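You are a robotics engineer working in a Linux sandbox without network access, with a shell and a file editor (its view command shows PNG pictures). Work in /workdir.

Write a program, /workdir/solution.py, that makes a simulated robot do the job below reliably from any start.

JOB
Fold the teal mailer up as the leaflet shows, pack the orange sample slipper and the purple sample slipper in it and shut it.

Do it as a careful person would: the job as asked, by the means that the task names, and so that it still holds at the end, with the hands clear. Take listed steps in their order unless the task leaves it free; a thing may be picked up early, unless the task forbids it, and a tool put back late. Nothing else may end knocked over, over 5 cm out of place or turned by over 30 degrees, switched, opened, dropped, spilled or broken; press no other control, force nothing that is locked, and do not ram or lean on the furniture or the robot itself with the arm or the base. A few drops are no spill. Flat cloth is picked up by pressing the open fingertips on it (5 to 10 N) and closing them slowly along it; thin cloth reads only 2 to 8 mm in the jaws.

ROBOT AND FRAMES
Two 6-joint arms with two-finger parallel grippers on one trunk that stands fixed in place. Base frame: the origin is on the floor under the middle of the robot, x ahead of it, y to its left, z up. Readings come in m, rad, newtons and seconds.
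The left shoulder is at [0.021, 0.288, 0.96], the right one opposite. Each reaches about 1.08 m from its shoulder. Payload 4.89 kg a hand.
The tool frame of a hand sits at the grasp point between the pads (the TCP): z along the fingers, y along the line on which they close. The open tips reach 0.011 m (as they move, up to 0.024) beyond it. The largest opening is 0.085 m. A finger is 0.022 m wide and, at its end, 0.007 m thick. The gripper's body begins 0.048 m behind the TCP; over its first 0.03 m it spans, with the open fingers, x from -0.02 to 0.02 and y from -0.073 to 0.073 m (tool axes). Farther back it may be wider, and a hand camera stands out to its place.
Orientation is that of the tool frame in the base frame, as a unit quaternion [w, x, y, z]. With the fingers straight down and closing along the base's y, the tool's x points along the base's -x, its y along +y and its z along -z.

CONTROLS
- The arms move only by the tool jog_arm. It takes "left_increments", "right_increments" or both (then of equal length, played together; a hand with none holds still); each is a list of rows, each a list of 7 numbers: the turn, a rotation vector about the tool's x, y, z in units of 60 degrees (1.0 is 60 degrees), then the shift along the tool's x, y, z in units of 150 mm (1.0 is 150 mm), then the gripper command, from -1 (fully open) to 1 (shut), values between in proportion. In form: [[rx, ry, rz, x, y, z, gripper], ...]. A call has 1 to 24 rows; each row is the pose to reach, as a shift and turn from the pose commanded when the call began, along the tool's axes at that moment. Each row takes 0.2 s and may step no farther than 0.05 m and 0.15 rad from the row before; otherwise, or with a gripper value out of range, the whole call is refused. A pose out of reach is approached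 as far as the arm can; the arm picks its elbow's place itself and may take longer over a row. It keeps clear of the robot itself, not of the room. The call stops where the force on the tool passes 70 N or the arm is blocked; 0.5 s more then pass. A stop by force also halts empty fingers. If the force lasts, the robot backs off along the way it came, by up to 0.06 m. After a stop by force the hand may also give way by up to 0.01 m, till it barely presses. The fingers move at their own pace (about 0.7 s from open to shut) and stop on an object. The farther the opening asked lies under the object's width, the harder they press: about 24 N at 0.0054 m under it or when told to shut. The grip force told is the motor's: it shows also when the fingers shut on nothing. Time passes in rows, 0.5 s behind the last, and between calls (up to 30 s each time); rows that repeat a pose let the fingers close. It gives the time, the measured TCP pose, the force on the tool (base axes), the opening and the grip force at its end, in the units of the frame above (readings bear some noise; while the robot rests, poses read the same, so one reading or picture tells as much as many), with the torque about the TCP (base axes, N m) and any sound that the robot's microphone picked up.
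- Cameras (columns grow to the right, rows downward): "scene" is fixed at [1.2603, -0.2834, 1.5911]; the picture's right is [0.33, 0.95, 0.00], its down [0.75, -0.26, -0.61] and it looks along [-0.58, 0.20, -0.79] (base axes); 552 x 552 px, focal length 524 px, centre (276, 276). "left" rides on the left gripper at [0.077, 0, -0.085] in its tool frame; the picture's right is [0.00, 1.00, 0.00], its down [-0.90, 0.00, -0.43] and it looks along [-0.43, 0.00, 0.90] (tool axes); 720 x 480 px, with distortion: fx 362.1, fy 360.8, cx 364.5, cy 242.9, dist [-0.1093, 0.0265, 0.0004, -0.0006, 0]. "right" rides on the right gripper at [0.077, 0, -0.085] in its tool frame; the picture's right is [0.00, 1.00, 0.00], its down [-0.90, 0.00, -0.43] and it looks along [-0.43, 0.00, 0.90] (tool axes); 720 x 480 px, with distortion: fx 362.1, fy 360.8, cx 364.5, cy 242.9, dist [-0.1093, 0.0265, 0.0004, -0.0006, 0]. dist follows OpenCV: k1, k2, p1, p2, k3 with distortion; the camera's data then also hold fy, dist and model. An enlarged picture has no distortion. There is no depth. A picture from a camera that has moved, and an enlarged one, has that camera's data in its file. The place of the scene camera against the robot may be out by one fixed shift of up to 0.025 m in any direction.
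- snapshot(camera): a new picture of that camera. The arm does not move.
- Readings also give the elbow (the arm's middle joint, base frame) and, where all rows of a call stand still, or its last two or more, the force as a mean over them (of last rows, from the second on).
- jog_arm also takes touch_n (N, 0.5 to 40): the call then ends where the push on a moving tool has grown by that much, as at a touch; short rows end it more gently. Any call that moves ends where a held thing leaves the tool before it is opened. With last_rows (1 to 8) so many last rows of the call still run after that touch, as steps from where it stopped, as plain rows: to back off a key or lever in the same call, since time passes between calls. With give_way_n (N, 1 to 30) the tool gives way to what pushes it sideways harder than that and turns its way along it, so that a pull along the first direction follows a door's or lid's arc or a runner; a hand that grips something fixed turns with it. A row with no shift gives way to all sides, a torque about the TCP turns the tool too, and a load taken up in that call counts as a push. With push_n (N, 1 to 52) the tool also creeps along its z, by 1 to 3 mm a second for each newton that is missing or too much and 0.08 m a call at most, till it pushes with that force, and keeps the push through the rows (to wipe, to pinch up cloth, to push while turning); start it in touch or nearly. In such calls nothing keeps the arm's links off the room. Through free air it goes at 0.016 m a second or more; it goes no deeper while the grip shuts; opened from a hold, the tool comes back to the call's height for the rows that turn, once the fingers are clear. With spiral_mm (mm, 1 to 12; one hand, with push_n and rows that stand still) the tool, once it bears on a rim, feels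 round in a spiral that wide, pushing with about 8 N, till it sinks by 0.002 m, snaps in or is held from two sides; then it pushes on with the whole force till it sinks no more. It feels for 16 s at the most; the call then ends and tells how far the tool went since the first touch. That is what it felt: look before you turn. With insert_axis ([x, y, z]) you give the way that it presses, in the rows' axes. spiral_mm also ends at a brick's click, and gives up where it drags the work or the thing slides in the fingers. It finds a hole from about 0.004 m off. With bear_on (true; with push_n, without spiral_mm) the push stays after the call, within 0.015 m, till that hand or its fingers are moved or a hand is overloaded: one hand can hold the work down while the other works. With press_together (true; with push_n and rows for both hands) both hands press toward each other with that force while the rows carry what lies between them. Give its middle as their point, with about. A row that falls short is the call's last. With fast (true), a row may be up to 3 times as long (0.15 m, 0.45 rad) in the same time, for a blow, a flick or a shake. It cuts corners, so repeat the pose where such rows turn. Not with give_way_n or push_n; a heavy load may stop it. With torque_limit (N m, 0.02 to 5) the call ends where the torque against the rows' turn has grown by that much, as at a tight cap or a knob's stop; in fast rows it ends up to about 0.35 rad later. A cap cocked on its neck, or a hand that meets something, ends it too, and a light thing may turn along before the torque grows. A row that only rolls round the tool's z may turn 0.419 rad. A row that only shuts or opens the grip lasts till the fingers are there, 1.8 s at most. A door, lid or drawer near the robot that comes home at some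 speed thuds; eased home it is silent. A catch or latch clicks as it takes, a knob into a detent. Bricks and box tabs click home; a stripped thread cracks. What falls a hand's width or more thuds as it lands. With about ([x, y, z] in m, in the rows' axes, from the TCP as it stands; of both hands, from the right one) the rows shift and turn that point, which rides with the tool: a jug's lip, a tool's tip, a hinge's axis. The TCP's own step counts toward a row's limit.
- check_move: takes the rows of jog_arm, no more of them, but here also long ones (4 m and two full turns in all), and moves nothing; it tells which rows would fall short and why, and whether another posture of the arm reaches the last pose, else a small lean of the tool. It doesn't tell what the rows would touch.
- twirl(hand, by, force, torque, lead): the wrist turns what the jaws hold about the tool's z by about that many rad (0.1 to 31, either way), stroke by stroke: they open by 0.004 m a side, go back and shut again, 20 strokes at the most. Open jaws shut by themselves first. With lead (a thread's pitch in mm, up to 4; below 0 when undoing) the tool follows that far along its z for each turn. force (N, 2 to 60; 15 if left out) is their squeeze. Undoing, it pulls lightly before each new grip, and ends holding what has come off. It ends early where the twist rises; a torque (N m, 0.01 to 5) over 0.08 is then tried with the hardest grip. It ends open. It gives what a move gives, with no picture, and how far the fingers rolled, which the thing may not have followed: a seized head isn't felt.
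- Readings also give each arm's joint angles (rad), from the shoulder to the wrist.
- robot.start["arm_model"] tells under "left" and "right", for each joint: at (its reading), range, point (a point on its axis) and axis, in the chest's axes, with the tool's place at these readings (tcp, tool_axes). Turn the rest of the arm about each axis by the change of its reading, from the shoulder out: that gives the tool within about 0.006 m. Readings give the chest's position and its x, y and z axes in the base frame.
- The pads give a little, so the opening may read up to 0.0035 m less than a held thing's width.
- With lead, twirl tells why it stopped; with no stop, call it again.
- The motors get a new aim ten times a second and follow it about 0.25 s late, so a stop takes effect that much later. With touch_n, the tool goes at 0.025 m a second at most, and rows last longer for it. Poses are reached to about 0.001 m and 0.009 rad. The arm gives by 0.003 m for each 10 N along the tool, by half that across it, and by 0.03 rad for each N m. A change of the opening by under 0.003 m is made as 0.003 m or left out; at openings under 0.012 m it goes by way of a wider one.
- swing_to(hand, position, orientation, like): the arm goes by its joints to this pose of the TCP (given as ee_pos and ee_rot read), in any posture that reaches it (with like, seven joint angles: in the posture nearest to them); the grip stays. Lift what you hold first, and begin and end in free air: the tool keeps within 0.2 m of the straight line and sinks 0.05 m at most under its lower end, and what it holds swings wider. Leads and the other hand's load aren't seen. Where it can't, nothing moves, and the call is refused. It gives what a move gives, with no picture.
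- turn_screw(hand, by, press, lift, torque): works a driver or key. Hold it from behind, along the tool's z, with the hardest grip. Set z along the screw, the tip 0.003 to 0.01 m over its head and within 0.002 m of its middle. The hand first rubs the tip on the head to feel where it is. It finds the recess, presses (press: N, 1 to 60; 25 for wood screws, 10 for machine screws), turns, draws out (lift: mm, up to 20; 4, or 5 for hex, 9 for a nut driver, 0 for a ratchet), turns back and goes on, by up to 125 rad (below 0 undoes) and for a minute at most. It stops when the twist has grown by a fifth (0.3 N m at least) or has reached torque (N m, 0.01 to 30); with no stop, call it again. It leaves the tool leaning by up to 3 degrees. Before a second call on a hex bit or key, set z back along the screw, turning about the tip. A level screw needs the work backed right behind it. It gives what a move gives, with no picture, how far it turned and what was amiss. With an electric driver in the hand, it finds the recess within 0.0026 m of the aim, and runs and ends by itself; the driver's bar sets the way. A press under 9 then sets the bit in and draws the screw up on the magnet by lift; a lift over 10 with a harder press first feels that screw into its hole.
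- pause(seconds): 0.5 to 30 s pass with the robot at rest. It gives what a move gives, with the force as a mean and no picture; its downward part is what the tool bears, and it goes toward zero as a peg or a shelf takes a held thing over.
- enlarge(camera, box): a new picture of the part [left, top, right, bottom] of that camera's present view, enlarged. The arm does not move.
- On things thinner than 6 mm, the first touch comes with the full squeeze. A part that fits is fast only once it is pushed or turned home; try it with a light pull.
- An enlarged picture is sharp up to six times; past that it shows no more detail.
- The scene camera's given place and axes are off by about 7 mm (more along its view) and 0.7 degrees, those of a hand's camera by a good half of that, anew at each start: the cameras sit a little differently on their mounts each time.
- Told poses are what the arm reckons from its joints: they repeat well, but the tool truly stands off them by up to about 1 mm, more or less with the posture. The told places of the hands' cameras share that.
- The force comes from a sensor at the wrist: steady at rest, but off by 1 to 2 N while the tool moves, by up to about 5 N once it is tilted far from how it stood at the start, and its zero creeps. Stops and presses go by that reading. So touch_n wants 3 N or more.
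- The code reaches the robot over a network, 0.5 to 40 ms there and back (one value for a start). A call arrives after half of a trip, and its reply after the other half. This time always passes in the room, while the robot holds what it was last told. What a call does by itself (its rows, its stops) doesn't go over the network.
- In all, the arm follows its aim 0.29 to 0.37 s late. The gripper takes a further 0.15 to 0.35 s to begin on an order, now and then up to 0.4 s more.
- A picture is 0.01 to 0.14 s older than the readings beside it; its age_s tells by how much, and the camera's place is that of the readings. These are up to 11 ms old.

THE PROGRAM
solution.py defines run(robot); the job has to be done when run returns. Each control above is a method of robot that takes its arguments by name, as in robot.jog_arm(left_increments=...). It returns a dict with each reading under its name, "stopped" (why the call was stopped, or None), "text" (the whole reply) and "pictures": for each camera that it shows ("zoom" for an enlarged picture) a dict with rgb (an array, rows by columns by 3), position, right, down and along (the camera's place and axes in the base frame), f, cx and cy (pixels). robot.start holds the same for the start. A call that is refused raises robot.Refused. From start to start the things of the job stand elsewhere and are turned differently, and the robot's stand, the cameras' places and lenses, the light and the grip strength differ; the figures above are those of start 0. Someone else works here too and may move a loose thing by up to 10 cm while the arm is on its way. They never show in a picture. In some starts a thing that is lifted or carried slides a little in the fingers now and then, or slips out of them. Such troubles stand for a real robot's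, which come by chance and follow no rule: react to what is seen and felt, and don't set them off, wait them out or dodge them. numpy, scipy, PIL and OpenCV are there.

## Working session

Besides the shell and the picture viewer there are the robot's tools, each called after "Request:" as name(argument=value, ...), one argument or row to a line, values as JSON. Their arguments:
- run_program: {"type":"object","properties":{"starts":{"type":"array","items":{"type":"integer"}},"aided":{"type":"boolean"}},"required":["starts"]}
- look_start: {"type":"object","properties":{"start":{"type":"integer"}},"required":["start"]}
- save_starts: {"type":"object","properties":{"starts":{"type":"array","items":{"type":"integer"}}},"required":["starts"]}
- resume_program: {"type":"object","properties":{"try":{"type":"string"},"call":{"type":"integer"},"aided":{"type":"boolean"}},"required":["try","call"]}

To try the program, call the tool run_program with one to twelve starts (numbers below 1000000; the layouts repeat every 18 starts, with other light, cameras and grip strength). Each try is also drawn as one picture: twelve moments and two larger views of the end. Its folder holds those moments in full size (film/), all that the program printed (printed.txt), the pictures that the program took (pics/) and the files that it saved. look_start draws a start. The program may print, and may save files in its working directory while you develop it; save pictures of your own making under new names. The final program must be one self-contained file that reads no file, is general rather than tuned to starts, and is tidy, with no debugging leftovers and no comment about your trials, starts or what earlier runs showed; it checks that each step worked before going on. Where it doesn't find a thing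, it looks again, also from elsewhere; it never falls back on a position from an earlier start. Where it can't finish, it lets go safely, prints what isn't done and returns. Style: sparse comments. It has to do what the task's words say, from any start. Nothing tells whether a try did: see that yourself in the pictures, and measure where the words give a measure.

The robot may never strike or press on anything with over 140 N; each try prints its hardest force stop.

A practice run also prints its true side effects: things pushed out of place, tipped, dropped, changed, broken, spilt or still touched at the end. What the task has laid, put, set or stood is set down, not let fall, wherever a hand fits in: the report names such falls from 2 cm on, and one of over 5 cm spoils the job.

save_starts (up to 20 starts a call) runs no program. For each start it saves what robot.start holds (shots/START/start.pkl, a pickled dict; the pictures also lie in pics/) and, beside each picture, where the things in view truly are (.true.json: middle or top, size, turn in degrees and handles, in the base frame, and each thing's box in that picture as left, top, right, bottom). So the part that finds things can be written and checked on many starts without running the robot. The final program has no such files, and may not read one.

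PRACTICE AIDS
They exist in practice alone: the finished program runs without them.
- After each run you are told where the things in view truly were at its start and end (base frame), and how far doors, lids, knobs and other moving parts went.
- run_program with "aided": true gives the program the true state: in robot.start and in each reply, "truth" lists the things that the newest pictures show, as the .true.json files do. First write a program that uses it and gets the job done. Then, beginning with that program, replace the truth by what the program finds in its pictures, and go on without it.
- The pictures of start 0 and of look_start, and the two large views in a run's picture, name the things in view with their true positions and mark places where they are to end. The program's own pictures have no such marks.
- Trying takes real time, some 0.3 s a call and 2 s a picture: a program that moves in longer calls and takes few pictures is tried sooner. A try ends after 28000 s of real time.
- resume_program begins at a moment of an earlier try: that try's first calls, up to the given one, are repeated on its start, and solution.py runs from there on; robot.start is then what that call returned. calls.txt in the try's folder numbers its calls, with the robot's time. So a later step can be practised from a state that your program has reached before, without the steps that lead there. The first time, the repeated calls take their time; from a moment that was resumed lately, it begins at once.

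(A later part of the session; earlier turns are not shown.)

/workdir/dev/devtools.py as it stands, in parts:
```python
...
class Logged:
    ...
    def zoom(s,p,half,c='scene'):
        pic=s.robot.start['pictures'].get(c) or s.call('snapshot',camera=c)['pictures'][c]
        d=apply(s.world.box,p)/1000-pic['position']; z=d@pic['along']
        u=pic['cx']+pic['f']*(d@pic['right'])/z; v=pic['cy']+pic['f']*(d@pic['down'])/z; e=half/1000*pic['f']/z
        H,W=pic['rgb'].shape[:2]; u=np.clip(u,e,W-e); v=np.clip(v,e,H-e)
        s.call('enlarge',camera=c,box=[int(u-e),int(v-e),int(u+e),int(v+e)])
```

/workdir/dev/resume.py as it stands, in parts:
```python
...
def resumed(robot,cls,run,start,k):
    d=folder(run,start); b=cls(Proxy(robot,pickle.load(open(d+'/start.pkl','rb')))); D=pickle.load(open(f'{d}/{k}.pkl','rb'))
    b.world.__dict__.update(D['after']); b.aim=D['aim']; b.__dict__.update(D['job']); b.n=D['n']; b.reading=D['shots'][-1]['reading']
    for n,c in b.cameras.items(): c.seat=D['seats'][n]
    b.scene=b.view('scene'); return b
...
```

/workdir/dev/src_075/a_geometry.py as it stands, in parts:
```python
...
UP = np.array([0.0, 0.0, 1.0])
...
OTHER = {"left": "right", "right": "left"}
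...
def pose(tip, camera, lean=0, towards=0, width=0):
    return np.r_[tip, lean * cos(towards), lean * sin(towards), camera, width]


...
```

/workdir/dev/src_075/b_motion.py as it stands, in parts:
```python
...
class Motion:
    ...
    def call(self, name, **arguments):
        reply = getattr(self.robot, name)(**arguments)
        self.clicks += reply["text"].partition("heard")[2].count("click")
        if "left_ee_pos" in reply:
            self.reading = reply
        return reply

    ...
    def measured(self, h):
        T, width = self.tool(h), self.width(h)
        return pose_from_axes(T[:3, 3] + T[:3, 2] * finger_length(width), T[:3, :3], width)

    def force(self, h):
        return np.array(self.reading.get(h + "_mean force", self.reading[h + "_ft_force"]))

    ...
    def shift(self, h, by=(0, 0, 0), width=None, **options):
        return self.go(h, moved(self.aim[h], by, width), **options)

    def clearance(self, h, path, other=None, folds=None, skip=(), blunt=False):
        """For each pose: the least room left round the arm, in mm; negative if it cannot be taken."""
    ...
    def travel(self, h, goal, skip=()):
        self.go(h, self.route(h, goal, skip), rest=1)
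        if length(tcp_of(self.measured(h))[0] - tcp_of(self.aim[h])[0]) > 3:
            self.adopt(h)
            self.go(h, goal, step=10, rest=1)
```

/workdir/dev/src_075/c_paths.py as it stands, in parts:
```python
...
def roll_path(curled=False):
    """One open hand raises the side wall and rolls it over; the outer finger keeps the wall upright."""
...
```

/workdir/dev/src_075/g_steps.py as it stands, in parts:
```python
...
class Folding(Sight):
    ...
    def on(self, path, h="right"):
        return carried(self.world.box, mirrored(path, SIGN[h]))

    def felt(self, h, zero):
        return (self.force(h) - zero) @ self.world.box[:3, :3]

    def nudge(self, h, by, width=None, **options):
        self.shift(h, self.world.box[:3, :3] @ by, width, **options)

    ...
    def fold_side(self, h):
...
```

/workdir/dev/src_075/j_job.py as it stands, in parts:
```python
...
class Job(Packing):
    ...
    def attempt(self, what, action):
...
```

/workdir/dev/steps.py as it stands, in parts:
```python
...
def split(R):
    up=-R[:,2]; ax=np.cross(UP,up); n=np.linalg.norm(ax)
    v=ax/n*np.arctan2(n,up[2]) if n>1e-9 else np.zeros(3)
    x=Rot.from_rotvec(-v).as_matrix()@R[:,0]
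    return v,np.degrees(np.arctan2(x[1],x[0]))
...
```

Request:
run_program(
  starts=[152,181],
  aided=true,
)

```text
start 152: the program ran to its end; ended at 853 s after 468 calls; force stops 0; side effects: none; picture: runs/076_start152/film.png
truly, at the start (base frame, m): teal mailer middle [0.709, -0.325, 0.741], turned -44.0 degrees; orange sample slipper middle [0.427, -0.06, 0.761], turned 153.0 degrees; teal mailer inside top [0.711, -0.322, 0.743], turned -44.0 degrees; purple sample slipper middle [0.908, -0.557, 0.761], turned -43.0 degrees; teal mailer left lid wing middle [0.764, -0.102, 0.741], turned to 0.0 degrees (shut 90.0, open 0.0); teal mailer left back ear middle [0.684, -0.165, 0.741], turned to 0.0 degrees (shut 90.0, open 0.0); teal mailer left front ear middle [0.548, -0.308, 0.741], turned to -0.0 degrees (shut 90.0, open 0.0); teal mailer left inner wall middle [0.561, -0.184, 0.741], turned to 0.0 degrees (shut 90.0, open 0.0); teal mailer left wall top middle [0.586, -0.208, 0.741], turned to 0.0 degrees (shut 90.0, open 0.0); mailer leaflet middle [0.959, 0.076, 0.873], turned -47.0 degrees; teal mailer left outer wall middle [0.612, -0.233, 0.741], turned to 0.0 degrees (shut 90.0, open 0.0); teal mailer front wall middle [0.64, -0.397, 0.741], turned to 0.0 degrees (shut 90.0, open 0.0); teal mailer lid middle [0.846, -0.181, 0.741], turned to 0.0 degrees (shut 90.0, open 0.0); teal mailer tuck flap middle [0.911, -0.113, 0.741], turned to -0.0 degrees (shut 90.0, open 0.0); teal mailer back wall middle [0.778, -0.252, 0.741], turned to -0.0 degrees (shut 90.0, open 0.0); teal mailer right front ear middle [0.733, -0.485, 0.741], turned to -0.0 degrees (shut 90.0, open 0.0)
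truly, at the end (base frame, m): teal mailer middle [0.507, -0.036, 0.741], turned -90.0 degrees; teal mailer left wall top middle [0.508, 0.061, 0.807], turned to 84.3 degrees (shut 90.0, open 0.0); teal mailer right wall top middle [0.506, -0.134, 0.807], turned to 86.3 degrees (shut 90.0, open 0.0); teal mailer left lid wing middle [0.507, 0.053, 0.78], turned to 89.5 degrees (shut 90.0, open 0.0); teal mailer right lid wing middle [0.506, -0.126, 0.78], turned to 90.6 degrees (shut 90.0, open 0.0); teal mailer left outer wall middle [0.508, 0.065, 0.774], turned to 89.6 degrees (shut 90.0, open 0.0); teal mailer left inner wall middle [0.508, 0.058, 0.775], turned to 95.1 degrees (shut 90.0, open 0.0); teal mailer right outer wall middle [0.506, -0.137, 0.774], turned to 89.6 degrees (shut 90.0, open 0.0); teal mailer right inner wall middle [0.506, -0.13, 0.775], turned to 93.1 degrees (shut 90.0, open 0.0); teal mailer lid middle [0.507, -0.036, 0.804], turned to 91.0 degrees (shut 90.0, open 0.0); teal mailer front wall middle [0.439, -0.036, 0.774], turned to 89.3 degrees (shut 90.0, open 0.0); teal mailer tuck flap middle [0.442, -0.036, 0.773], turned to 88.6 degrees (shut 90.0, open 0.0); teal mailer back wall middle [0.574, -0.037, 0.774], turned to 91.0 degrees (shut 90.0, open 0.0)
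truly, parts that move: teal mailer left lid wing turns from 90 (shut) to 0 (open) degrees: 0 at the start, 0 to 170.4 on the way, 89.5 at the end; teal mailer left back ear turns from 90 (shut) to 0 (open) degrees: 0 at the start, -58.4 to 170.1 on the way, 89.6 at the end; teal mailer left front ear turns from 90 (shut) to 0 (open) degrees: -0 at the start, -78.9 to 166.5 on the way, 89.6 at the end; teal mailer left inner wall turns from 90 (shut) to 0 (open) degrees: 0 at the start, 0 to 109.4 on the way, 95.1 at the end; teal mailer left wall top turns from 90 (shut) to 0 (open) degrees: 0 at the start, 0 to 99.3 on the way, 84.3 at the end; teal mailer left outer wall turns from 90 (shut) to 0 (open) degrees: 0 at the start, 0 to 90.4 on the way, 89.6 at the end; teal mailer front wall turns from 90 (shut) to 0 (open) degrees: 0 at the start, 0 to 162.1 on the way, 89.3 at the end; teal mailer lid turns from 90 (shut) to 0 (open) degrees: 0 at the start, -7.8 to 91 on the way, 91 at the end
done

start 181: the program ran to its end; ended at 830 s after 473 calls; force stops 0; side effects: none; picture: runs/076_start181/film.png
truly, at the start (base frame, m): teal mailer middle [0.662, -0.501, 0.741], turned -53.0 degrees; orange sample slipper middle [0.421, -0.221, 0.761], turned 97.0 degrees; teal mailer inside top [0.666, -0.498, 0.743], turned -53.0 degrees; purple sample slipper middle [0.932, -0.678, 0.761], turned 154.0 degrees; teal mailer left front ear middle [0.506, -0.459, 0.741], turned to -0.0 degrees (shut 90.0, open 0.0); teal mailer front wall middle [0.583, -0.561, 0.741], turned to 0.0 degrees (shut 90.0, open 0.0); teal mailer left outer wall middle [0.582, -0.394, 0.741], turned to 0.0 degrees (shut 90.0, open 0.0); teal mailer left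 wall top middle [0.56, -0.366, 0.741], turned to 0.0 degrees (shut 90.0, open 0.0); teal mailer left inner wall middle [0.539, -0.338, 0.741], turned to 0.0 degrees (shut 90.0, open 0.0); mailer leaflet middle [0.909, -0.122, 0.873], turned -47.0 degrees; teal mailer left back ear middle [0.664, -0.339, 0.741], turned to 0.0 degrees (shut 90.0, open 0.0); teal mailer left lid wing middle [0.753, -0.289, 0.741], turned to 0.0 degrees (shut 90.0, open 0.0); teal mailer right front ear middle [0.661, -0.662, 0.741], turned to -0.0 degrees (shut 90.0, open 0.0); teal mailer back wall middle [0.742, -0.44, 0.741], turned to -0.0 degrees (shut 90.0, open 0.0); teal mailer right outer wall middle [0.743, -0.607, 0.741], turned to 0.0 degrees (shut 90.0, open 0.0)
truly, at the end (base frame, m): teal mailer middle [0.498, -0.194, 0.741], turned -79.0 degrees; orange sample slipper middle [0.711, 0.058, 0.761], turned -50.0 degrees; teal mailer inside top [0.502, -0.193, 0.743], turned -79.0 degrees; purple sample slipper middle [0.932, -0.678, 0.761], turned 154.0 degrees; teal mailer tuck flap middle [0.572, -0.18, 0.967], turned to 1.1 degrees (shut 90.0, open 0.0); teal mailer left lid wing middle [0.548, -0.069, 0.874], turned to 0.6 degrees (shut 90.0, open 0.0); teal mailer right lid wing middle [0.59, -0.293, 0.874], turned to 1.0 degrees (shut 90.0, open 0.0); teal mailer left inner wall middle [0.478, -0.086, 0.807], turned to 71.7 degrees (shut 90.0, open 0.0); teal mailer lid middle [0.569, -0.181, 0.872], turned to 0.1 degrees (shut 90.0, open 0.0); teal mailer left wall top middle [0.472, -0.055, 0.796], turned to 42.9 degrees (shut 90.0, open 0.0); teal mailer right front ear middle [0.48, -0.298, 0.772], turned to 87.2 degrees (shut 90.0, open 0.0); teal mailer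 left outer wall middle [0.476, -0.075, 0.767], turned to 51.2 degrees (shut 90.0, open 0.0); teal mailer left front ear middle [0.444, -0.104, 0.772], turned to 88.1 degrees (shut 90.0, open 0.0); teal mailer left back ear middle [0.518, -0.091, 0.774], turned to 90.0 degrees (shut 90.0, open 0.0); teal mailer front wall middle [0.432, -0.207, 0.774], turned to 91.0 degrees (shut 90.0, open 0.0); teal mailer right back ear middle [0.554, -0.284, 0.774], turned to 87.0 degrees (shut 90.0, open 0.0)
truly, parts that move: teal mailer left front ear turns from 90 (shut) to 0 (open) degrees: -0 at the start, -78.9 to 166.1 on the way, 88.1 at the end; teal mailer front wall turns from 90 (shut) to 0 (open) degrees: 0 at the start, 0 to 162.2 on the way, 91 at the end; teal mailer left outer wall turns from 90 (shut) to 0 (open) degrees: 0 at the start, 0 to 90.4 on the way, 51.2 at the end; teal mailer left wall top turns from 90 (shut) to 0 (open) degrees: 0 at the start, 0 to 77.3 on the way, 42.9 at the end; teal mailer left inner wall turns from 90 (shut) to 0 (open) degrees: 0 at the start, 0 to 120.3 on the way, 71.7 at the end; teal mailer left back ear turns from 90 (shut) to 0 (open) degrees: 0 at the start, -64.2 to 170.7 on the way, 90 at the end; teal mailer left lid wing turns from 90 (shut) to 0 (open) degrees: 0 at the start, 0 to 0.7 on the way, 0.6 at the end; teal mailer right front ear turns from 90 (shut) to 0 (open) degrees: -0 at the start, -78.9 to 167.2 on the way, 87.2 at the end
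['folding the left side']
```

```bash
cd /workdir && python3 dev/sides.py 076 152; python3 dev/sides.py 076 181
```

```text
LOOK19  0.97/771 F:92 B:90 lfe:89 lbe:91 lI:4/-0 rfe:90 rbe:92 rT:3/0 p[-1. 1. 2.]5
left223|x78 z61 w56 f1 T74 I12 F91 B88|x83 w45 f1 T99 I47 F91 B88|x87 w28 f0 T99 I60|x90 w24 f0 T91 I73|x91 w20 f1 T82 I86|x94 w14 f2 T69 I109|x96 w9 f-1 T73 I108|x95 w12 f5 T72 I108|x96 w9 f-2 T80 I101**|x96 w11 f2 T80 I101|x96 w9 f-3 T80 I101|x95 w14 f-1 T80 I100|x95 w18 f-1 T80 I100|x95 z67 w0 f-1,17 T84 I95
LOOK21  0.96/778 F:92 B:89 lfe:89 lbe:91 lO:90 lT:90/84 lI:90/95 rfe:90 rbe:92 rT:3/0
right276|x78 z61 w58 f0 T75 I12 F91 B88|x83 w45 f-2 T99 I48 F91 B88|x87 w30 f-2 T99 I60|x89 w26 f-3 T94 I68|x91 w20 f1 T82 I86|x94 w14 f-4 T69 I110|x96 w9 f1 T72 I108|x95 w12 f-6 T71 I109|x96 w9 f-2 T79 I101|x96 w11 f-5 T78 I102|x96 w9 f-1 T80 I100|x96 w14 f-0 T80 I99|x96 w18 f-0 T80 I99|x96 z68 w0 f-0,19 T86 I93**
LOOK24  0.84/774 F:93 B:89 lfe:92/87 lbe:94/90 lO:-4/-0 lT:6/0 rfe:86 rbe:86 rT:10/0 rI:-7/-0 o[5. -3. 1.]-2 p[4. 9. 1.]-1
left288|x78 z61 w57 f-1 T68 I19 F91 B89|x83 w45 f1 T76 I73 F91 B89|x88 w29 f2 T77 I84|x90 w21 f-1 T77 I90|x95 w9 f-2 T70 I110 b3|x96 w13 f11 T63 I116|x97 w9 f-0 T71 I109|x97 w11 f8 T66 I114|x97 w9 f-1 T71 I109|x97 w10 f5 T68 I112|x97 w9 f-2 T70 I110|x96 w14 f1 T68 I108|x97 z66 w0 f-2,14 T47 I74
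LOOK26  0.89/784 x13 F:93 B:91 Lid:-3/0 Tk:3 lfe:80/88 lbe:88 lO:47 lT:65/43 lI:45/65 rfe:88 rbe:87 rT:10/0 rI:-9/-0 p[4. 9. 1.]-3
left341|x78 z61 w56 f-2 T43 I64 F91 B88|x83 w44 f-0 T58 I90 F91 B88|x88 w29 f-1 T60 I100|x91 w20 f-4 T63 I105|x95 w9 f-2 T67 I113 b4|x96 w13 f10 T60 I120|x97 w9 f0 T67 I113|x96 w11 f7 T61 I119|x96 w9 f-1 T65 I114|x97 w10 f6 T62 I117|x97 w9 f-2 T64 I116|x96 w14 f2 T64 I112|x97 z66 w0 f-2,16 T45 I75
LOOK28  0.87/772 F:93 B:91/88 Lid:-4/0 Tk:3 lfe:77/88 lbe:88 lO:48 lT:62/43 lI:53/69 rfe:88 rbe:87 rT:11/0 rI:-9/-0 p[4. 9. 1.]-1
left374|x78 z60 w56 f-1 T43 I69 F91 B88|x85 w36 f-3 T55 I98|x88 w30 f-2 T56 I102|x91 w20 f-5 T61 I107|x96 w9 f-5 T65 I115|x97 w13 f8 T59 I120|x97 w9 f-2 T68 I112|x96 w11 f5 T61 I119|x96 w9 f-2 T66 I114|x97 w10 f5 T63 I117|x97 w9 f-2 T65 I115|x96 w14 f2 T65 I111|x96 z66 w0 f-3,13 T44 I75
LOOK30  0.87/775 F:93 B:91/88 Lid:-5/0 Tk:3 lfe:77/88 lbe:88 lO:48 lT:62/43 lI:54/71 rfe:88 rbe:87 rT:12/0 rI:-10/-0 o[4. -4. 1.]-2 p[4. 9. 1.]-1
left407|x78 z61 w58 f-1 T43 I70 F91 B88|x83 w44 f-1 T55 I92 F91 B88|x89 w30 f-5 T57 I101|x90 w20 f-5 T61 I107|x96 w9 f-5 T64 I115 b3|x96 w13 f7 T60 I120|x97 w9 f-4 T66 I114|x96 w11 f4 T60 I119|x97 w9 f-3 T66 I114|x96 w10 f2 T61 I118|x97 w9 f-3 T64 I116|x96 w14 f1 T64 I112|x96 w18 f1 T64 I110|x96 z66 w0 f-2,13 T44 I76
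LOOK32  0.88/775 F:93 B:91/88 Lid:-4/0 Tk:3 lfe:77/88 lbe:88 lO:49 lT:63/43 lI:54/71 rfe:88 rbe:87 rT:12/0 rI:-10/-0 o[4. -4. 1.]-2 p[4. 11. 1.]-1
left440|x78 z61 w58 f-1 T43 I71 F91 B88|x83 w44 f-0 T55 I92 F91 B88|x88 w29 f-3 T57 I102|x91 w20 f-4 T61 I107|x96 w9 f-5 T64 I115|x96 w13 f6 T59 I120|x97 w9 f-2 T66 I114|x96 w12 f4 T60 I120|x97 w9 f-3 T66 I114|x96 w10 f3 T62 I118|x96 w9 f-3 T64 I116|x95 w14 f2 T64 I112|x96 z66 w0 f-2,13 T44 I76/workdir/dev/sides.py:7: SyntaxWarning: invalid escape sequence '\w'
  if re.match('STEP folding the \w+ side',l): print(o+'\n'*bool(o)+re.sub(r'\(.*sup','',look.strip())[:170]); o=l.split()[3]+l.split()[-1]
/workdir/dev/sides.py:7: SyntaxWarning: invalid escape sequence '\w'
  if re.match('STEP folding the \w+ side',l): print(o+'\n'*bool(o)+re.sub(r'\(.*sup','',look.strip())[:170]); o=l.split()[3]+l.split()[-1]
```

```bash
cd /workdir && cat src/b_motion.py | sed -n 1,150p
```

```text
from a_geometry import *


SLIPPER_HALF = np.array([69.5, 27.5])
SOLE = np.array([(k * x, k * y * side, z) for side in (-1, 1) for k, z in ((0.96, 1), (1, 14)) for x, y in (
    (-69, 5), (-65, 14), (-55, 21), (-40, 23), (28, 27), (50, 24), (60, 19), (66, 12), (69, 3))])
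STRAP = np.array([(x, half * cos(a), 14 + rise * sin(a)) for x, half, rise in ((-8, 24, 0), (8, 26, 27), (54, 22, 10))
                  for a in range(0, 181, 20)])
LEAFLET_WIDTH, LEAFLET_HEIGHT, LEAFLET_SLOPE = 420.0, 265.0, 62.0
TABLE_WIDTH = 770.0


def slipper_gap(T, points):
    p = np.abs((points - T[:3, 3]) @ T[:3, :3] - [0, 0, 21]) - [*SLIPPER_HALF - 12, 9]
    return length(p.clip(0)) - 12


def gap_between(balls, others):
    balls, others = balls.reshape(-1, 4), others.reshape(-1, 4)
    return (cdist(balls[:, :3], others[:, :3]) - others[:, 3] - balls[:, 3:]).min()


class World:
    """What is known of the table and the things on it. The leaflet's frame lies under its front edge."""

    def __init__(self):
        self.box, self.folds = np.eye(4), dict.fromkeys(PANELS, 0.0)
        self.leaflet, self.corner, self.slippers = None, None, {}

    @property
    def table(self):
        return self.box[2, 3]

    def over_base(self, point, margin=0):
        return bool(outside(PANELS["base"][3], apply(np.linalg.inv(self.box), point)[:2]) < margin)

    def at_mailer(self, T):
        """Whether a slipper in this place lies in the mailer or leans on it."""
        return self.over_base(T[:3, 3], 10 if is_level(T) else 80)

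    def in_box(self, name):
        return apply(np.linalg.inv(self.box) @ self.slippers[name], np.vstack([SOLE, STRAP]))

    def packed(self, name):
        return (np.abs(self.in_box(name)) < [HALF_X + 3, HALF_Y + 12, WALL + 10]).all()

    def clear_of_lid(self, name):
        points = self.in_box(name)
        return np.abs(points[:, 0]).max() < WING_X + 4 and points[:, 1].min() > 4 - HALF_Y and points[:, 2].max() < WALL

    def move_box(self, box):
        for name in filter(self.packed, self.slippers):
            self.slippers[name] = box @ np.linalg.inv(self.box) @ self.slippers[name]
        self.box = box

    def room_distance(self, points):
        p = apply(np.linalg.inv(self.leaflet), points)
        face = p[..., 2] * cos(LEAFLET_SLOPE) - p[..., 1] * sin(LEAFLET_SLOPE)
        leaflet = np.hypot(np.maximum(np.maximum(face, p[..., 2] - LEAFLET_HEIGHT), -p[..., 1]).clip(0),
                           (np.abs(p[..., 0]) - LEAFLET_WIDTH / 2).clip(0))
        wall = TABLE_WIDTH + 20 - apply(np.linalg.inv(self.corner), points)[..., 1]
        beam = np.hypot((points[..., 0] - 180).clip(0), (points[..., 2] - 810).clip(0))
        post = length(points[..., :2] - [20, 0]) - 35
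        return np.minimum.reduce([leaflet, wall, beam, post])

    def slipper_distance(self, points, skip=()):
        return np.minimum.reduce([np.full(points.shape[:-1], 1e3)] + [
            slipper_gap(T, points) for name, T in self.slippers.items() if name not in skip])

    def things_distance(self, points, folds=None, skip=()):
        nearest = np.minimum(points[..., 2] - self.table, self.slipper_distance(points, skip))
        local = apply(np.linalg.inv(self.box), points)
        near = length(local - [0, 40, 0]) < 400
        if "box" not in skip:
            card = card_distance(local[near], panel_frames(folds or self.folds), skip)
            nearest[near] = np.minimum(nearest[near], card)
        return nearest

    def support(self, points):
        """How far points lie inside the table's free edges."""
        return apply(np.linalg.inv(self.corner), points)[..., :2].min(-1)


class Motion:
    """Moves the hands. Poses are given in the base frame."""

    def __init__(self, robot):
        self.robot, self.reading, self.world = robot, robot.start, World()
        chest = np.array(robot.start["chest position"]) * 1000
        self.arms = {h: Arm(robot.start["arm_model"][h], chest) for h in HANDS}
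        self.aim = {h: self.measured(h) for h in HANDS}
        self.random, self.clicks = np.random.default_rng(0), 0

    def call(self, name, **arguments):
        reply = getattr(self.robot, name)(**arguments)
        self.clicks += reply["text"].partition("heard")[2].count("click")
        if "left_ee_pos" in reply:
            self.reading = reply
        return reply

    def tool(self, h):
        w, x, y, z = self.reading[h + "_ee_rot"]
        return frame(np.array(self.reading[h + "_ee_pos"]) * 1000, Rotation.from_quat([x, y, z, w]).as_matrix())

    def width(self, h):
        return float(np.clip(self.reading[h + "_width"] * 1000, 0, 85))

    def holding(self, h):
        return self.width(h) > self.aim[h][6] + 0.8 and self.reading[h + "_grasp_force"] > 2.5

    def measured(self, h):
        T, width = self.tool(h), self.width(h)
        return pose_from_axes(T[:3, 3] + T[:3, 2] * finger_length(width), T[:3, :3], width)

    def force(self, h):
        return np.array(self.reading.get(h + "_mean force", self.reading[h + "_ft_force"]))

    def rows(self, paths, step, degrees):
        """Cuts the hands' paths, which have as many poses each, into rows of like timing."""
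        full = {}
        for h, path in paths.items():
            full[h] = np.vstack([self.aim[h], path])
            full[h][:, 5] = np.unwrap(full[h][:, 5], period=360)
        counts = 1
        for path in full.values():
            shift, turned = np.diff(tcp_of(path)[0], axis=0), np.diff(path[:, 3:6], axis=0)
            angle = length(turned[:, :2]) + np.abs(turned[:, 2])
            counts = np.maximum(counts, np.ceil(np.maximum(length(shift) / step, angle / degrees) - 1e-6))
        return {h: np.concatenate([a + (b - a) * (np.arange(1, n + 1) / n)[:, None]
                                   for a, b, n in zip(path[:-1], path[1:], counts)]) for h, path in full.items()}

    def play(self, paths, step=40, degrees=7.5, rest=0, loose=False, **options):
        """Runs the paths and tells whether a touch ended them. With loose, what slides out of the fingers may go."""
        rows = {h: np.vstack([r] + [r[-1]] * rest) for h, r in self.rows(paths, step, degrees).items()}
        count = len(rows[next(iter(rows))])
        for first in range(0, count, 24):
            increments = {}
            for h in rows:
                part = rows[h][first:first + 24]
                (tcp, R), (tcp0, R0) = tcp_of(part), tcp_of(self.aim[h])
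                increments[h + "_increments"] = np.c_[
                    Rotation.from_matrix(R0.T @ R).as_rotvec() / (np.pi / 3), (tcp - tcp0) @ R0 / 150,
                    np.clip(1 - 2 * part[:, 6] / 85, -1, 1)].tolist()
            reply = self.call("jog_arm", **increments, **options)
            self.aim.update({h: r[first:first + 24][-1] for h, r in rows.items()})
            why = reply["stopped"] or "out of reach" * ("out of reach" in reply["text"])
            if why:
                wanted = dict(self.aim)
                for h in HANDS:
                    self.adopt(h)
```

```bash
cd /workdir && sed -i "s/re.match('STEP folding the/re.match(r'STEP folding the/" dev/sides.py && for d in runs/05[46]_start* runs/067_start* runs/070_start* runs/076_start*; do [ -f $d/log.txt ] || continue; b=$(basename $d); python3 dev/sides.py ${b:0:3} ${b:9} 2>/dev/null | grep -v ^LOOK | python3 -c "
import sys,re
for l in sys.stdin:
    p=l.strip().split('|')
    if len(p)<4: continue
    g=lambda s:'/'.join(re.findall(r'[TI](\S+?)\**(?: |$)',s))
    c=[i for i,s in enumerate(p) if '*' in s]
    print('$b'[:3]+'_'+'$b'[9:],p[0][0],g(p[1]),g(p[2]),g(p[-1]),'click',c[0]-len(p) if c else None,end=' ; ')
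print()"; done; grep -n "enlarge" runs/075_start181/calls.txt | tail -14 | cut -d: -f2 | tr '\n' ';'; sed -n 150,247p src/b_motion.py
```

```text
054_19 l 76/12 99/48 84/95 click -7 ; 054_19 r 75/12 99/48 86/93 click -7 ; 
054_23 l 74/12 99/48 86/94 click -7 ; 054_23 r 74/12 99/49 84/96 click -9 ; 
054_26 l 75/12 95/53 84/96 click -8 ; 054_26 r 75/12 99/47 87/93 click -4 ; 
054_27 l 74/12 99/48 87/92 click -7 ; 054_27 r 78/12 98/48 83/96 click -7 ; 
054_28 l 21/? 21/? 21/? click None ; 054_28 l 74/11 99/47 85/94 click -7 ; 054_28 r 75/12 99/48 87/92 click -7 ; 
054_29 l 75/13 92/58 86/94 click -5 ; 054_29 r 73/13 99/47 85/94 click -7 ; 
054_30 l 74/13 98/50 85/94 click -7 ; 054_30 r 76/12 99/48 88/92 click -7 ; 
054_34 l 73/13 71/77 42/76 click None ; 054_34 l 47/60 65/76 54/65 click None ; 054_34 l 69/55 74/68 54/65 click None ; 054_34 l 69/55 79/63 52/69 click None ; 054_34 l 67/55 76/64 55/64 click None ; 
056_25 l 74/12 99/48 85/94 click -7 ; 056_25 r 75/12 99/47 88/92 click -8 ; 
056_33 l 77/12 99/48 90/90 click -7 ; 056_33 r 74/12 99/48 85/94 click -7 ; 
056_35 l 74/11 98/48 85/94 click -7 ; 056_35 r 75/12 99/48 86/94 click -7 ; 
056_36 l 75/12 98/50 87/92 click -7 ; 056_36 r 74/12 98/48 87/92 click -8 ; 
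056_39 l 75/12 98/50 86/93 click -5 ; 056_39 r 76/12 99/47 87/92 click -6 ; 
056_41 l 76/12 99/48 85/95 click -7 ; 056_41 r 75/12 99/47 87/92 click -7 ; 
056_42 l 73/13 99/46 86/94 click -7 ; 056_42 r 76/11 99/47 87/92 click -5 ; 
056_52 l 74/12 99/49 85/94 click -7 ; 056_52 r 75/12 99/48 86/93 click -7 ; 
067_114 l 74/12 99/47 86/93 click -7 ; 067_114 r 74/12 99/47 86/94 click -7 ; 
067_116 l 74/12 99/48 87/92 click -8 ; 067_116 r 76/12 99/48 88/91 click -7 ; 
067_119 l 75/12 99/49 87/92 click -7 ; 067_119 r 75/12 99/48 87/92 click -7 ; 

070_114 l 75/12 99/46 85/94 click -7 ; 070_114 r 2/? 2/? 2/? click None ; 070_114 r 76/12 99/48 88/92 click -7 ; 
070_119 l 75/12 100/47 86/93 click -7 ; 070_119 r 77/12 99/49 90/90 click -7 ; 
070_122 l 74/12 99/49 87/93 click -5 ; 070_122 r 73/12 99/48 84/95 click -7 ; 
070_125 l 76/12 99/48 88/92 click -6 ; 070_125 r 76/12 98/50 88/91 click -6 ; 
070_126 l 74/12 99/48 84/96 click -7 ; 070_126 r 75/12 100/47 88/91 click -3 ; 
070_127 l 77/12 98/48 85/94 click -7 ; 070_127 r 75/12 99/47 88/91 click -7 ; 
070_128 l 24/? 24/? 24/? click None ; 070_128 l 75/12 99/49 86/93 click -7 ; 070_128 r 76/12 100/48 88/91 click -5 ; 
070_129 l 75/11 99/49 84/95 click -6 ; 070_129 r 74/12 99/48 85/94 click -1 ; 
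076_152 l 74/12 99/47 84/95 click -6 ; 076_152 r 75/12 99/48 86/93 click -1 ; 
076_181 l 68/19 76/73 47/74 click None ; 076_181 l 43/64 58/90 45/75 click None ; 076_181 l 43/69 55/98 44/75 click None ; 076_181 l 43/70 55/92 44/76 click None ; 076_181 l 43/71 55/92 44/76 click None ; 
538 985.1 s enlarge;552 1013.5 s enlarge;556 1017.3 s enlarge;570 1045.2 s enlarge;574 1050.8 s enlarge;603 1100.7 s enlarge;607 1106.6 s enlarge;634 1144.9 s enlarge;638 1150.9 s enlarge;665 1189.2 s enlarge;669 1194.3 s enlarge;696 1231.5 s enlarge;700 1236.6 s enlarge;727 1274.1 s enlarge;                    self.adopt(h)
                if "as much as was asked" in why:
                    return True
                if "left the tool" not in why or not (loose or any(map(self.holding, rows))):
                    raise Trouble(f"a move was stopped ({why})")
                done = first + int(re.search(r"\d+", why)[0])
                remaining = {h: rows[h][min(done, count - 1):] if h in rows else wanted[h][None] for h in HANDS}
                return self.play(remaining, step, degrees, 0, loose and count > 1, **options)
        return False

    def adopt(self, h):
        """Takes the place where the hand stands for the one that it was sent to."""
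        p, width = self.measured(h), self.aim[h][6]
        self.aim[h] = moved(p, tool_axes(p)[:, 2] * (finger_length(width) - finger_length(p[6])), width)

    def go(self, h, *path, **options):
        return self.play({h: np.vstack(path)}, **options)

    def shift(self, h, by=(0, 0, 0), width=None, **options):
        return self.go(h, moved(self.aim[h], by, width), **options)

    def clearance(self, h, path, other=None, folds=None, skip=(), blunt=False):
        """For each pose: the least room left round the arm, in mm; negative if it cannot be taken."""
        spare, roll, balls = self.arms[h].solve(path)
        centres, radii = balls[..., :3], balls[..., 3]
        theirs = self.arms[OTHER[h]].solve(self.aim[OTHER[h]] if other is None else other)[2][0]
        arms = (cdist(centres.reshape(-1, 3), theirs[:, :3]) - theirs[:, 3]).min(1).reshape(radii.shape)
        room = self.world.room_distance(centres) - radii
        things = self.world.things_distance(centres, folds, skip) - radii
        if blunt:
            things[(radii < 8.5) & (centres[..., 2] < self.world.table + 30)] += 15
        return np.minimum.reduce([room.min(1) - 10, things.min(1), (arms - radii).min(1) - 10, spare,
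                                  (171 - np.abs(roll)) * 3])

    def ease(self, h, path, skip=()):
        """Like clearance, but without regard to the mailer and the other arm."""
        spare, roll, balls = self.arms[h].solve(path)
        centres = balls[..., :3]
        room = np.minimum(self.world.room_distance(centres) - 15, self.world.slipper_distance(centres, skip))
        return np.minimum.reduce([(room - balls[..., 3]).min(1), spare - 8, (166 - np.abs(roll)) * 3])

    def slack(self, h, way, margin, **options):
        """By how much a way keeps more than this margin of room round the arm. Less will do near its ends."""
        dense = resample(np.c_[way[:, :5], np.unwrap(way[:, 5], period=360), way[:, 6]], 12, 6)
        if np.abs(self.arms[h].solve(dense)[1]).max() > 174:
            return -np.inf
        gone, room = np.r_[0, np.cumsum(length(np.diff(dense[:, :6], axis=0)))], self.clearance(h, dense, **options)
        near_ends = np.minimum(room[0] + 0.15 * gone, room[-1] + 0.15 * (gone[-1] - gone)) - 3
        return (room - np.minimum(near_ends, margin)).min()

    def route(self, h, goal, skip=(), margin=22):
        """Finds a way through free air: back out, cross over at some height, and go in."""
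        start = self.aim[h]
        if self.clearance(h, goal, skip=skip)[0] < -6:
            raise NoWay(f"the {h} hand has no room at its goal")

        def legs(p, height, along_tool, out):
            way = -tool_axes(p)[:, 2] if along_tool else UP
            rise = max(self.world.table + height - p[2], 0)
            first = moved(p, way * min(rise / way[2], out))
            return [first, moved(first, UP * max(self.world.table + height - first[2], 0))]

        def candidates():
            for height in (0, 45, 100, 160, 230, 300):
                for a, b in ((0, 0), (1, 1), (0, 1), (1, 0))[:4 if height else 1]:
                    yield legs(start, height, a, 90), legs(goal, height, b, 90), None
            for _ in range(150):
                height, a, b = self.random.uniform(20, 330), *self.random.integers(0, 2, 2)
                first, last = (legs(p, height, k, self.random.uniform(20, 150)) for p, k in ((start, a), (goal, b)))
                for leg in (first, last):
                    leg[1] = moved(leg[1], np.r_[self.random.normal(0, 50, 2), 0])
                yield first, last, np.r_[self.random.normal(0, 80, 2), self.random.uniform(0, 60)]
            for _ in range(100):
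                stoop = np.r_[self.random.normal(0, 130, 2), -abs(goal[2] - start[2]) / 2]
                yield [start, start], [goal, goal], stoop

        best, near = (-np.inf, None), wrap(goal[5] - start[5])
        for first, last, detour in candidates():
            for turned in (near, near - 360 * np.sign(near)):
                tail = np.vstack([last[::-1], goal])
                tail[:, 5] = start[5] + turned
                middle = (first[1] + tail[0]) / 2
                if detour is not None:
                    middle = moved(middle, detour) * [1, 1, 1, 0.3, 0.3, 1, 1]
                way = resample(np.vstack([start, *first, middle, tail]), 1e9, 90)
                best = max(best, (self.slack(h, way, margin, skip=skip), way), key=lambda found: found[0])
            if best[0] >= 0:
                break
        if best[0] < -margin / 2:
            raise NoWay(f"no free way for the {h} hand")
        way = best[1]
        return way[np.r_[True, length(np.diff(way, axis=0)) > 1e-6]]

    def travel(self, h, goal, skip=()):
        self.go(h, self.route(h, goal, skip), rest=1)
        if length(tcp_of(self.measured(h))[0] - tcp_of(self.aim[h])[0]) > 3:
            self.adopt(h)
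            self.go(h, goal, step=10, rest=1)
```

```bash
cd /workdir && sed -n 1,200p src/a_geometry.py
```

```text
"""Folds the teal mailer, packs both slippers in it and shuts it. Lengths are in mm, angles in degrees."""
import contextlib
import copy
import functools
import itertools
import re

import cv2
import numpy as np
from scipy.spatial.distance import cdist
from scipy.spatial.transform import Rotation

UP = np.array([0.0, 0.0, 1.0])
HANDS = ("left", "right")
OTHER = {"left": "right", "right": "left"}
SIGN = {"left": -1, "right": 1}
SLIPPERS = ("orange", "purple")


class Trouble(Exception):
    """A step did not go as it should."""


class NoWay(Trouble):
    """A hand cannot get to where it is wanted."""


def sin(a):
    return np.sin(np.radians(a))


def cos(a):
    return np.cos(np.radians(a))


def bearing(v):
    return np.degrees(np.arctan2(v[1], v[0]))


def wrap(a, period=360):
    return (a + period / 2) % period - period / 2


def length(v):
    return np.linalg.norm(v, axis=-1)


def unit(v):
    return v / np.maximum(length(v), 1e-9)[..., None]


def heading(a):
    return np.array([cos(a), sin(a), 0.0])


def turn(axis, a):
    return Rotation.from_rotvec(np.radians(a) * np.asarray(axis, float)).as_matrix()


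def frame(origin, axes=np.eye(3)):
    T = np.eye(4)
    T[:3, :3], T[:3, 3] = axes, origin
    return T


def apply(T, points):
    return np.asarray(points, float) @ T[:3, :3].T + T[:3, 3]


def placed(x, y, z, yaw):
    return frame([x, y, z], turn(UP, yaw))


def yaw_of(T):
    return bearing(T[:, 0])


def is_level(T):
    return T[2, 2] > 0.9999


def apart(A, B):
    """How far two frames differ, with each degree of yaw counted as 2 mm."""
    return length((A - B)[:3, 3]) + 2 * abs(wrap(yaw_of(A) - yaw_of(B)))


def grid(*axes):
    return np.stack(np.meshgrid(*axes, indexing="ij"), -1)


# The mailer's own frame: x along its long side, y towards the lid, z up from the table.
CARD = 3.0
HALF_X, HALF_Y = 100.5, 67.6
WALL, EAR_X, WING_X, TUCK_Y = 64.7, 97.3, 89.5, 264.0
LID_Y = HALF_Y + WALL
SIDE, STRIP, INNER = 65.1, 6.9, 62.2


def blank():
    """Each panel of the flat blank: its parent, a point on its crease, the way it extends, its outline."""
    def band(x, y0, y1):
        return [(-x, y0), (x, y0), (x, y1), (-x, y1)]

    corner = [(61.3 + 22 * cos(a), 300 + 22 * sin(a)) for a in (0, 30, 60, 90)]
    tuck = [(83.3, TUCK_Y)] + corner
    panels = {
        "base": (None, None, None, band(HALF_X, -HALF_Y, HALF_Y)),
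        "front": ("base", (0, -HALF_Y), 270, band(EAR_X, -LID_Y, -HALF_Y)),
        "back": ("base", (0, HALF_Y), 90, band(EAR_X, HALF_Y, LID_Y)),
        "lid": ("back", (0, LID_Y), 90, band(WING_X, LID_Y, TUCK_Y)),
        "tuck": ("lid", (0, TUCK_Y), 90, tuck + [(-x, y) for x, y in tuck[::-1]]),
    }
    ear = [(EAR_X, 70.5), (157, 70.5), (160.5, 74), (160.5, 114.5), (134, 128), (EAR_X, 130.5)]
    wing = [(WING_X, 135.5), (100, 137.5), (112, 146), (122, 156), (133, 171), (144, 191), (144, 237.5),
            (WING_X, 256.5)]
    a, b, c = HALF_X + SIDE, HALF_X + SIDE + STRIP, HALF_X + SIDE + STRIP + INNER
    for sx, s in ((1, "right"), (-1, "left")):
        for name, parent, crease, outline in (
                ("front ear", "front", EAR_X, [(x, -y) for x, y in ear]),
                ("back ear", "back", EAR_X, ear),
                ("wing", "lid", WING_X, wing),
                ("wall", "base", HALF_X, [(HALF_X, -69), (a, -69), (a, 69), (HALF_X, 69)]),
                ("strip", s + " wall", a, [(a, -64.7), (b, -64.7), (b, 64.7), (a, 64.7)]),
                ("inner", s + " strip", b, [(b, -64.5), (c, -61.5), (c, 61.5), (b, 64.5)])):
            panels[f"{s} {name}"] = (parent, (sx * crease, 0), 90 - 90 * sx, [(sx * x, y) for x, y in outline])
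    for name, (parent, crease, out, outline) in panels.items():
        outline = np.array(outline, float)
        if cv2.contourArea(outline.astype(np.float32), True) < 0:
            outline = outline[::-1]
        panels[name] = (parent, crease, out, outline)
    return panels


PANELS = blank()


def panel_frames(folds):
    """Where each panel of the flat blank goes when the creases stand at these angles."""
    frames = {}
    for name, (parent, crease, out, _) in PANELS.items():
        if parent is None:
            frames[name] = np.eye(4)
            continue
        R, pivot = turn(heading(out - 90), folds.get(name, 0)), np.r_[crease, CARD / 2]
        frames[name] = frames[parent] @ frame(pivot - R @ pivot, R)
    return frames


def outside(outline, xy):
    """How far points lie outside a convex, anticlockwise outline."""
    edge = np.roll(outline, -1, 0) - outline
    normal = unit(np.c_[edge[:, 1], -edge[:, 0]])
    return (xy @ normal.T - (normal * outline).sum(1)).max(-1)


def card_distance(points, frames, skip=()):
    nearest = np.full(points.shape[:-1], np.inf)
    for name, T in frames.items():
        if name not in skip:
            p = (points - T[:3, 3]) @ T[:3, :3]
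            along, across = outside(PANELS[name][3], p[..., :2]), np.abs(p[..., 2] - CARD / 2) - CARD / 2
            nearest = np.minimum(nearest, np.hypot(np.maximum(along, 0), np.maximum(across, 0)))
    return nearest


def card_outline(folds):
    """Points along the edges of all panels."""
    edges = {name: np.linspace(outline, np.roll(outline, 1, 0), 2, endpoint=False).reshape(-1, 2)
             for name, (*_, outline) in PANELS.items()}
    return np.vstack([apply(T, np.c_[edges[name], np.zeros(len(edges[name]))])
                      for name, T in panel_frames(folds).items()])


# A hand's pose is six numbers and the opening: the fingertips' middle, the lean of the hand's
# body from upright along x and y, and the bearing of its camera side.
def pose(tip, camera, lean=0, towards=0, width=0):
    return np.r_[tip, lean * cos(towards), lean * sin(towards), camera, width]


def moved(p, shift=(0, 0, 0), width=None):
    p = np.array(p, float)
    p[..., :3] += shift
    if width is not None:
        p[..., 6] = width
    return p


def carried(T, p):
    """The same poses with the frame T applied to them."""
    p = np.array(p, float)
    p[..., :3] = apply(T, p[..., :3])
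    if not is_level(T):
        return pose_from_axes(p[..., :3], T[:3, :3] @ tool_axes(p), p[..., 6])
    p[..., 3:5] = p[..., 3:5] @ T[:2, :2].T
    p[..., 5] += yaw_of(T)
    return p


def tool_axes(p):
    p = np.asarray(p, float)
```

```bash
cd /workdir && python3 dev/resume.py 076 181 && sed -n 200,298p src/a_geometry.py && cat src/h_plan.py | sed -n 1,60p && cat > dev/s_side.py <<'E'
from resume import *
import g_steps
class X(Watched):
    def roll_side(self, h):
        def pinch(width, asked=0, z=24, pitch=25):
            return self.on(pose([102 - width / 2, 20, z], 270, pitch, 270, asked), h)
        path = self.on(roll_path(self.world.folds[h + " strip"] + self.world.folds[h + " inner"] > 70), h)
        self.travel(h, path[0])
        self.nudge(OTHER[h], UP * 7)
        self.go(h, path[:-4], step=15)
        self.go(h, path[-4:], step=8, loose=True)
        log('room',self.clearance(h,np.array([pinch(29,29),pinch(11,0,8)]),skip=('box',)))
        self.go(h, pinch(29, 29), rest=1, loose=True)
        for _ in range(2):
            width = self.width(h)
            self.go(h, pinch(max(width - 9, 11), (width - 9) * (width > 21.5)), degrees=3, rest=2, loose=True)
        zero=self.force(h)
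        for _ in range(12):
            self.nudge(h,-UP*3,rest=1,loose=True)
            if self.felt(h,zero)[2]>50: break
        self.zoom([-97,0,60],90); self.call('snapshot',camera='left'); self.call('snapshot',camera='right')
        self.go(h,np.r_[self.measured(h)[:3],self.aim[h][3:]],loose=True)
        for width in (14, 17, 30):
            self.shift(h, width=width, rest=2, loose=True)
        self.nudge(h, UP * 65)
def run(robot):
    b=resumed(robot,X,76,181,32)
    b.attempt('folding the left side',lambda:b.fold_side('left'))
E
python3 dev/build.py s_side
```

```text
2@31 4@51 6@66 8@80 10@116 11@129 13@156 15@196 17@221 18@231 20@250 22@270 24@288 26@341 28@374 30@407 32@440 34@473
    p = np.asarray(p, float)
    c, s, o = cos(p[..., 5]), sin(p[..., 5]), np.zeros(p.shape[:-1])
    upright = np.stack([np.stack([c, s, o], -1), np.stack([s, -c, o], -1), np.stack([o, o, o - 1], -1)], -1)
    lean = np.radians(np.stack([-p[..., 4], p[..., 3], o], -1))
    return Rotation.from_rotvec(lean.reshape(-1, 3)).as_matrix().reshape(upright.shape) @ upright


def backed(p, distance):
    return moved(p, -distance * tool_axes(p)[..., 2])


def pose_from_axes(tip, R, width):
    up, p = -R[..., 2], np.zeros((*tip.shape[:-1], 7))
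    p[..., :3], p[..., 6] = tip, width
    p[..., 3:5] = unit(up[..., :2]) * np.degrees(np.arctan2(length(up[..., :2]), up[..., 2]))[..., None]
    p[..., 5] = -bearing((tool_axes(p) * R[..., :1]).sum(-2).T)
    return p


def finger_length(width):
    """How far the fingertips reach beyond the TCP; they swing forward as they close."""
    return np.sqrt(57.5 ** 2 - (width / 2 - 5.7) ** 2) - 33


def tcp_of(p):
    R = tool_axes(p)
    return p[..., :3] - R[..., 2] * finger_length(p[..., 6])[..., None], R


def resample(path, step=8.0, degrees=4.0):
    path = np.asarray(path, float)
    out = [path[:1]]
    for a, b in zip(path[:-1], path[1:]):
        n = int(np.ceil(max(length(b[:3] - a[:3]) / step, length(b[3:6] - a[3:6]) / degrees, 1)))
        out.append(a + (b - a) * (np.arange(1, n + 1) / n)[:, None])
    return np.concatenate(out)


def hand_spheres(width):
    """Balls that cover a hand, in its tool frame: x, y, z, radius."""
    y, z, shut = width / 2, finger_length(width), 1 - width / 85
    knuckle = np.array([0, 62 - 7 * shut, -87 + 24 * shut, 10])
    elbow = np.array([0, y + 24, z - 51, 10])
    half = [elbow, knuckle, (elbow + knuckle) / 2, (0, 40, -80, 12)]
    for x in (-1, 1):
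        half += [(7 * x, y + 3, z - 4, 4.3), (6 * x, y + 3.5, z - 11, 5.3), (4 * x, y + 6, z - 21, 8),
                 (4 * x, y + 6, z - 32, 8), (11 * x, y + 7, z - 44, 9), (11 * x, (y + 20) / 2, z / 2 - 61, 9)]
    half = np.array(half, float)
    body = [(0, 0, -96, 34), (0, 0, -122, 42), (0, 0, -150, 43), (0, 0, -178, 43), (0, 0, -208, 43),
            (0, 0, -242, 46), (0, 0, -270, 46), (80, 0, -100, 25), (52, 0, -112, 14), (-43, 0, -91, 19),
            (-43, 0, -112, 19)]
    return np.concatenate([half, half * [1, -1, 1, 1], body])


class Arm:
    """Closed-form kinematics of one arm, elbow up."""

    def __init__(self, model, chest):
        p = np.array(model["point"]) * 1000
        across = np.array(model["axis"][1])
        self.base = chest + p[0]
        self.shoulder_side, self.elbow_side, self.wrist_side = (p[[1, 3, 5]] - p[0]) @ across
        flat = p - np.outer((p - p[0]) @ across, across)
        self.upper, self.fore = length(flat[3] - flat[1]), length(flat[4] - flat[3])
        self.link = np.array(model["axis"][5]) @ (p[6] - p[5]) * np.sign(model["axis"][0][2]) * -1
        self.hand = (np.array(model["tcp"]) * 1000 - p[5]) @ np.array(model["tool_axes"][2])
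        self.load = np.zeros((0, 4))

    def solve(self, p):
        """The reach to spare, the wrist's roll and the balls that cover arm and hand at these poses."""
        p = np.atleast_2d(p)
        tcp, R = tcp_of(p)
        wrist = tcp - self.hand * R[..., 2]
        d = wrist - self.base
        a = np.arctan2(d[:, 1], d[:, 0]) - np.arcsin(np.clip(self.wrist_side / length(d[:, :2]), -1, 1))
        ahead, across = np.c_[np.cos(a), np.sin(a), 0 * a], np.c_[-np.sin(a), np.cos(a), 0 * a]
        link = unit(np.cross(R[..., 2], across))
        corner = wrist - self.link * link
        f, h = ((corner - self.base) * ahead).sum(1), corner[:, 2] - self.base[2]
        span = np.hypot(f, h)
        rise = np.arctan2(h, f) + np.arccos(np.clip(
            (self.upper ** 2 + span ** 2 - self.fore ** 2) / (2 * self.upper * span), -1, 1))
        elbow = self.base + self.upper * (ahead * np.cos(rise)[:, None] + UP * np.sin(rise)[:, None])
        roll = np.degrees(np.arctan2((link * R[..., 1]).sum(1), -(link * R[..., 0]).sum(1)))
        shoulder, inner = across * self.shoulder_side, across * self.elbow_side
        end = corner - across * (self.wrist_side - self.elbow_side)
        links = [(self.base + shoulder * 1.1, elbow + shoulder * 1.1, 6, 62), (elbow + inner, end, 8, 52),
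                 (end - shoulder * 0.1, corner, 3, 47), (corner - 15 * link, wrist, 3, 47),
                 (self.base + shoulder * 1.2, elbow + shoulder * 1.2, 2, 68)]
        balls = [np.c_[u + (v - u) * t, np.full(len(p), r)] for u, v, n, r in links for t in np.linspace(0, 1, n)]
        widths, index = np.unique(np.round(p[:, 6] / 3) * 3, return_inverse=True)
        hand = np.array([np.vstack([hand_spheres(min(w, 85)), self.load]) for w in widths])[index]
        hand[..., :3] = tcp[:, None] + hand[..., :3] @ R.transpose(0, 2, 1)
        beside = hand[..., :3] - (self.base + shoulder * 1.1)[:, None]
        along = unit(elbow - self.base)[:, None]
        beside -= along * (beside * along).sum(-1, keepdims=True).clip(0, self.upper)
        spare = np.minimum.reduce([self.upper + self.fore - span, span - 165, length(d[:, :2]) - 228,
                                   (length(beside) - hand[..., 3]).min(1) - 104])
        return spare, roll, np.concatenate([hand, np.stack(balls, 1)], 1)
from g_steps import *


BULGES = sorted(grid(*[(-1, -0.5, 0, 0.5, 1)] * 2).reshape(-1, 2), key=length)


def between(A, B, count=14, bulge=(0, 0), pace=1.0, long_turn=False):
    """Places on the way from A to B, with the way bent by the bulge and the turn made early or late."""
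    turned = wrap(yaw_of(B) - yaw_of(A))
    turned -= 360 * np.sign(turned) * long_turn
    return [placed(*(A[:3, 3] + (B - A)[:3, 3] * s + np.r_[bulge, 0] * sin(180 * s)), yaw_of(A) + turned * s ** pace)
            for s in np.linspace(0, 1, count)]


def tasks():
    """For each fold: poses of the working hand, taken to be the right one, and a pose of the holding hand."""
    middle = pose([-20, -10, 5], 225, 15, 180)
    aside = pose([-152, -15, 8], 225, 25, 180)
    return {
        "front": (np.vstack([front_edge(1).path(55)[::2], front_path([12, 60, 170])]), pose([0, 28, 5], 135, 22, 90)),
        "lift back": (back_edge(1).path(85)[::2], moved(middle, [50, 0, 0])),
        "back": (back_path([32, 70, 110, 170]), aside),
        "ears": (np.vstack([ear_path(1)[[0, 3, 5, 8, 12, 19]], ear_path(-1)[::6]]), middle),
        "stand": (upright_path()[::6], aside),
        "side": (side_work()[::4], middle),
        "wing": (wing_path()[::6], WALL_TOP),
        "shut": (np.vstack([tuck_path(0)[::11], shutting_path(0)[[0, 2, 4, 9, 13]]]), BACKSTOP),
    }


class Planning(Folding):
    """Chooses where on the table the work is done, and by which hand."""

    TASKS = tasks()

    def ease_of(self, task, h, places):
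        eases, balls = [], []
        for hand, path in zip((h, OTHER[h]), self.TASKS[task]):
            poses = np.vstack([carried(B, mirrored(path, SIGN[h])) for B in places])
            eases.append(self.ease(hand, poses, SLIPPERS).reshape(len(places), -1).min(1))
            balls.append(self.arms[hand].solve(poses)[2].reshape(len(places), -1, 4))
        gaps = [gap_between(*pair) + {"shut": -5, "wing": 12}.get(task, 45) for pair in zip(*balls)]
        return np.minimum.reduce(eases + [gaps, self.world.support(poses[:, :3]) - 25])

    def lie_of(self, places, folds, avoid=()):
        """How much room the mailer has in each of these places, and how well its base lies on the table."""
        outline, base = card_outline(folds), np.c_[PANELS["base"][3], np.zeros(4)]
        points = np.array([apply(B, outline) for B in places])
        others = [name for name in SLIPPERS if name not in avoid]
        room = np.minimum(self.world.room_distance(points) - 15, self.world.slipper_distance(points, others))
        return room.min(1), self.world.support(np.array([apply(B, base) for B in places])).min(1)

    def discomfort(self, places, todo, start):
        """Adds up how far each of these folds, made by the better of its hands, falls short of easy."""
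        total = np.array(start, float)
        for task, hands in todo:
            k = np.flatnonzero(total < total.min() + 120)
            ease = np.max([self.ease_of(task, h, [places[i] for i in k]) for h in hands], 0)
            total[np.setdiff1d(np.arange(len(total)), k)] = np.inf
            total[k] += (22 - ease).clip(0) ** 2 / 25
```

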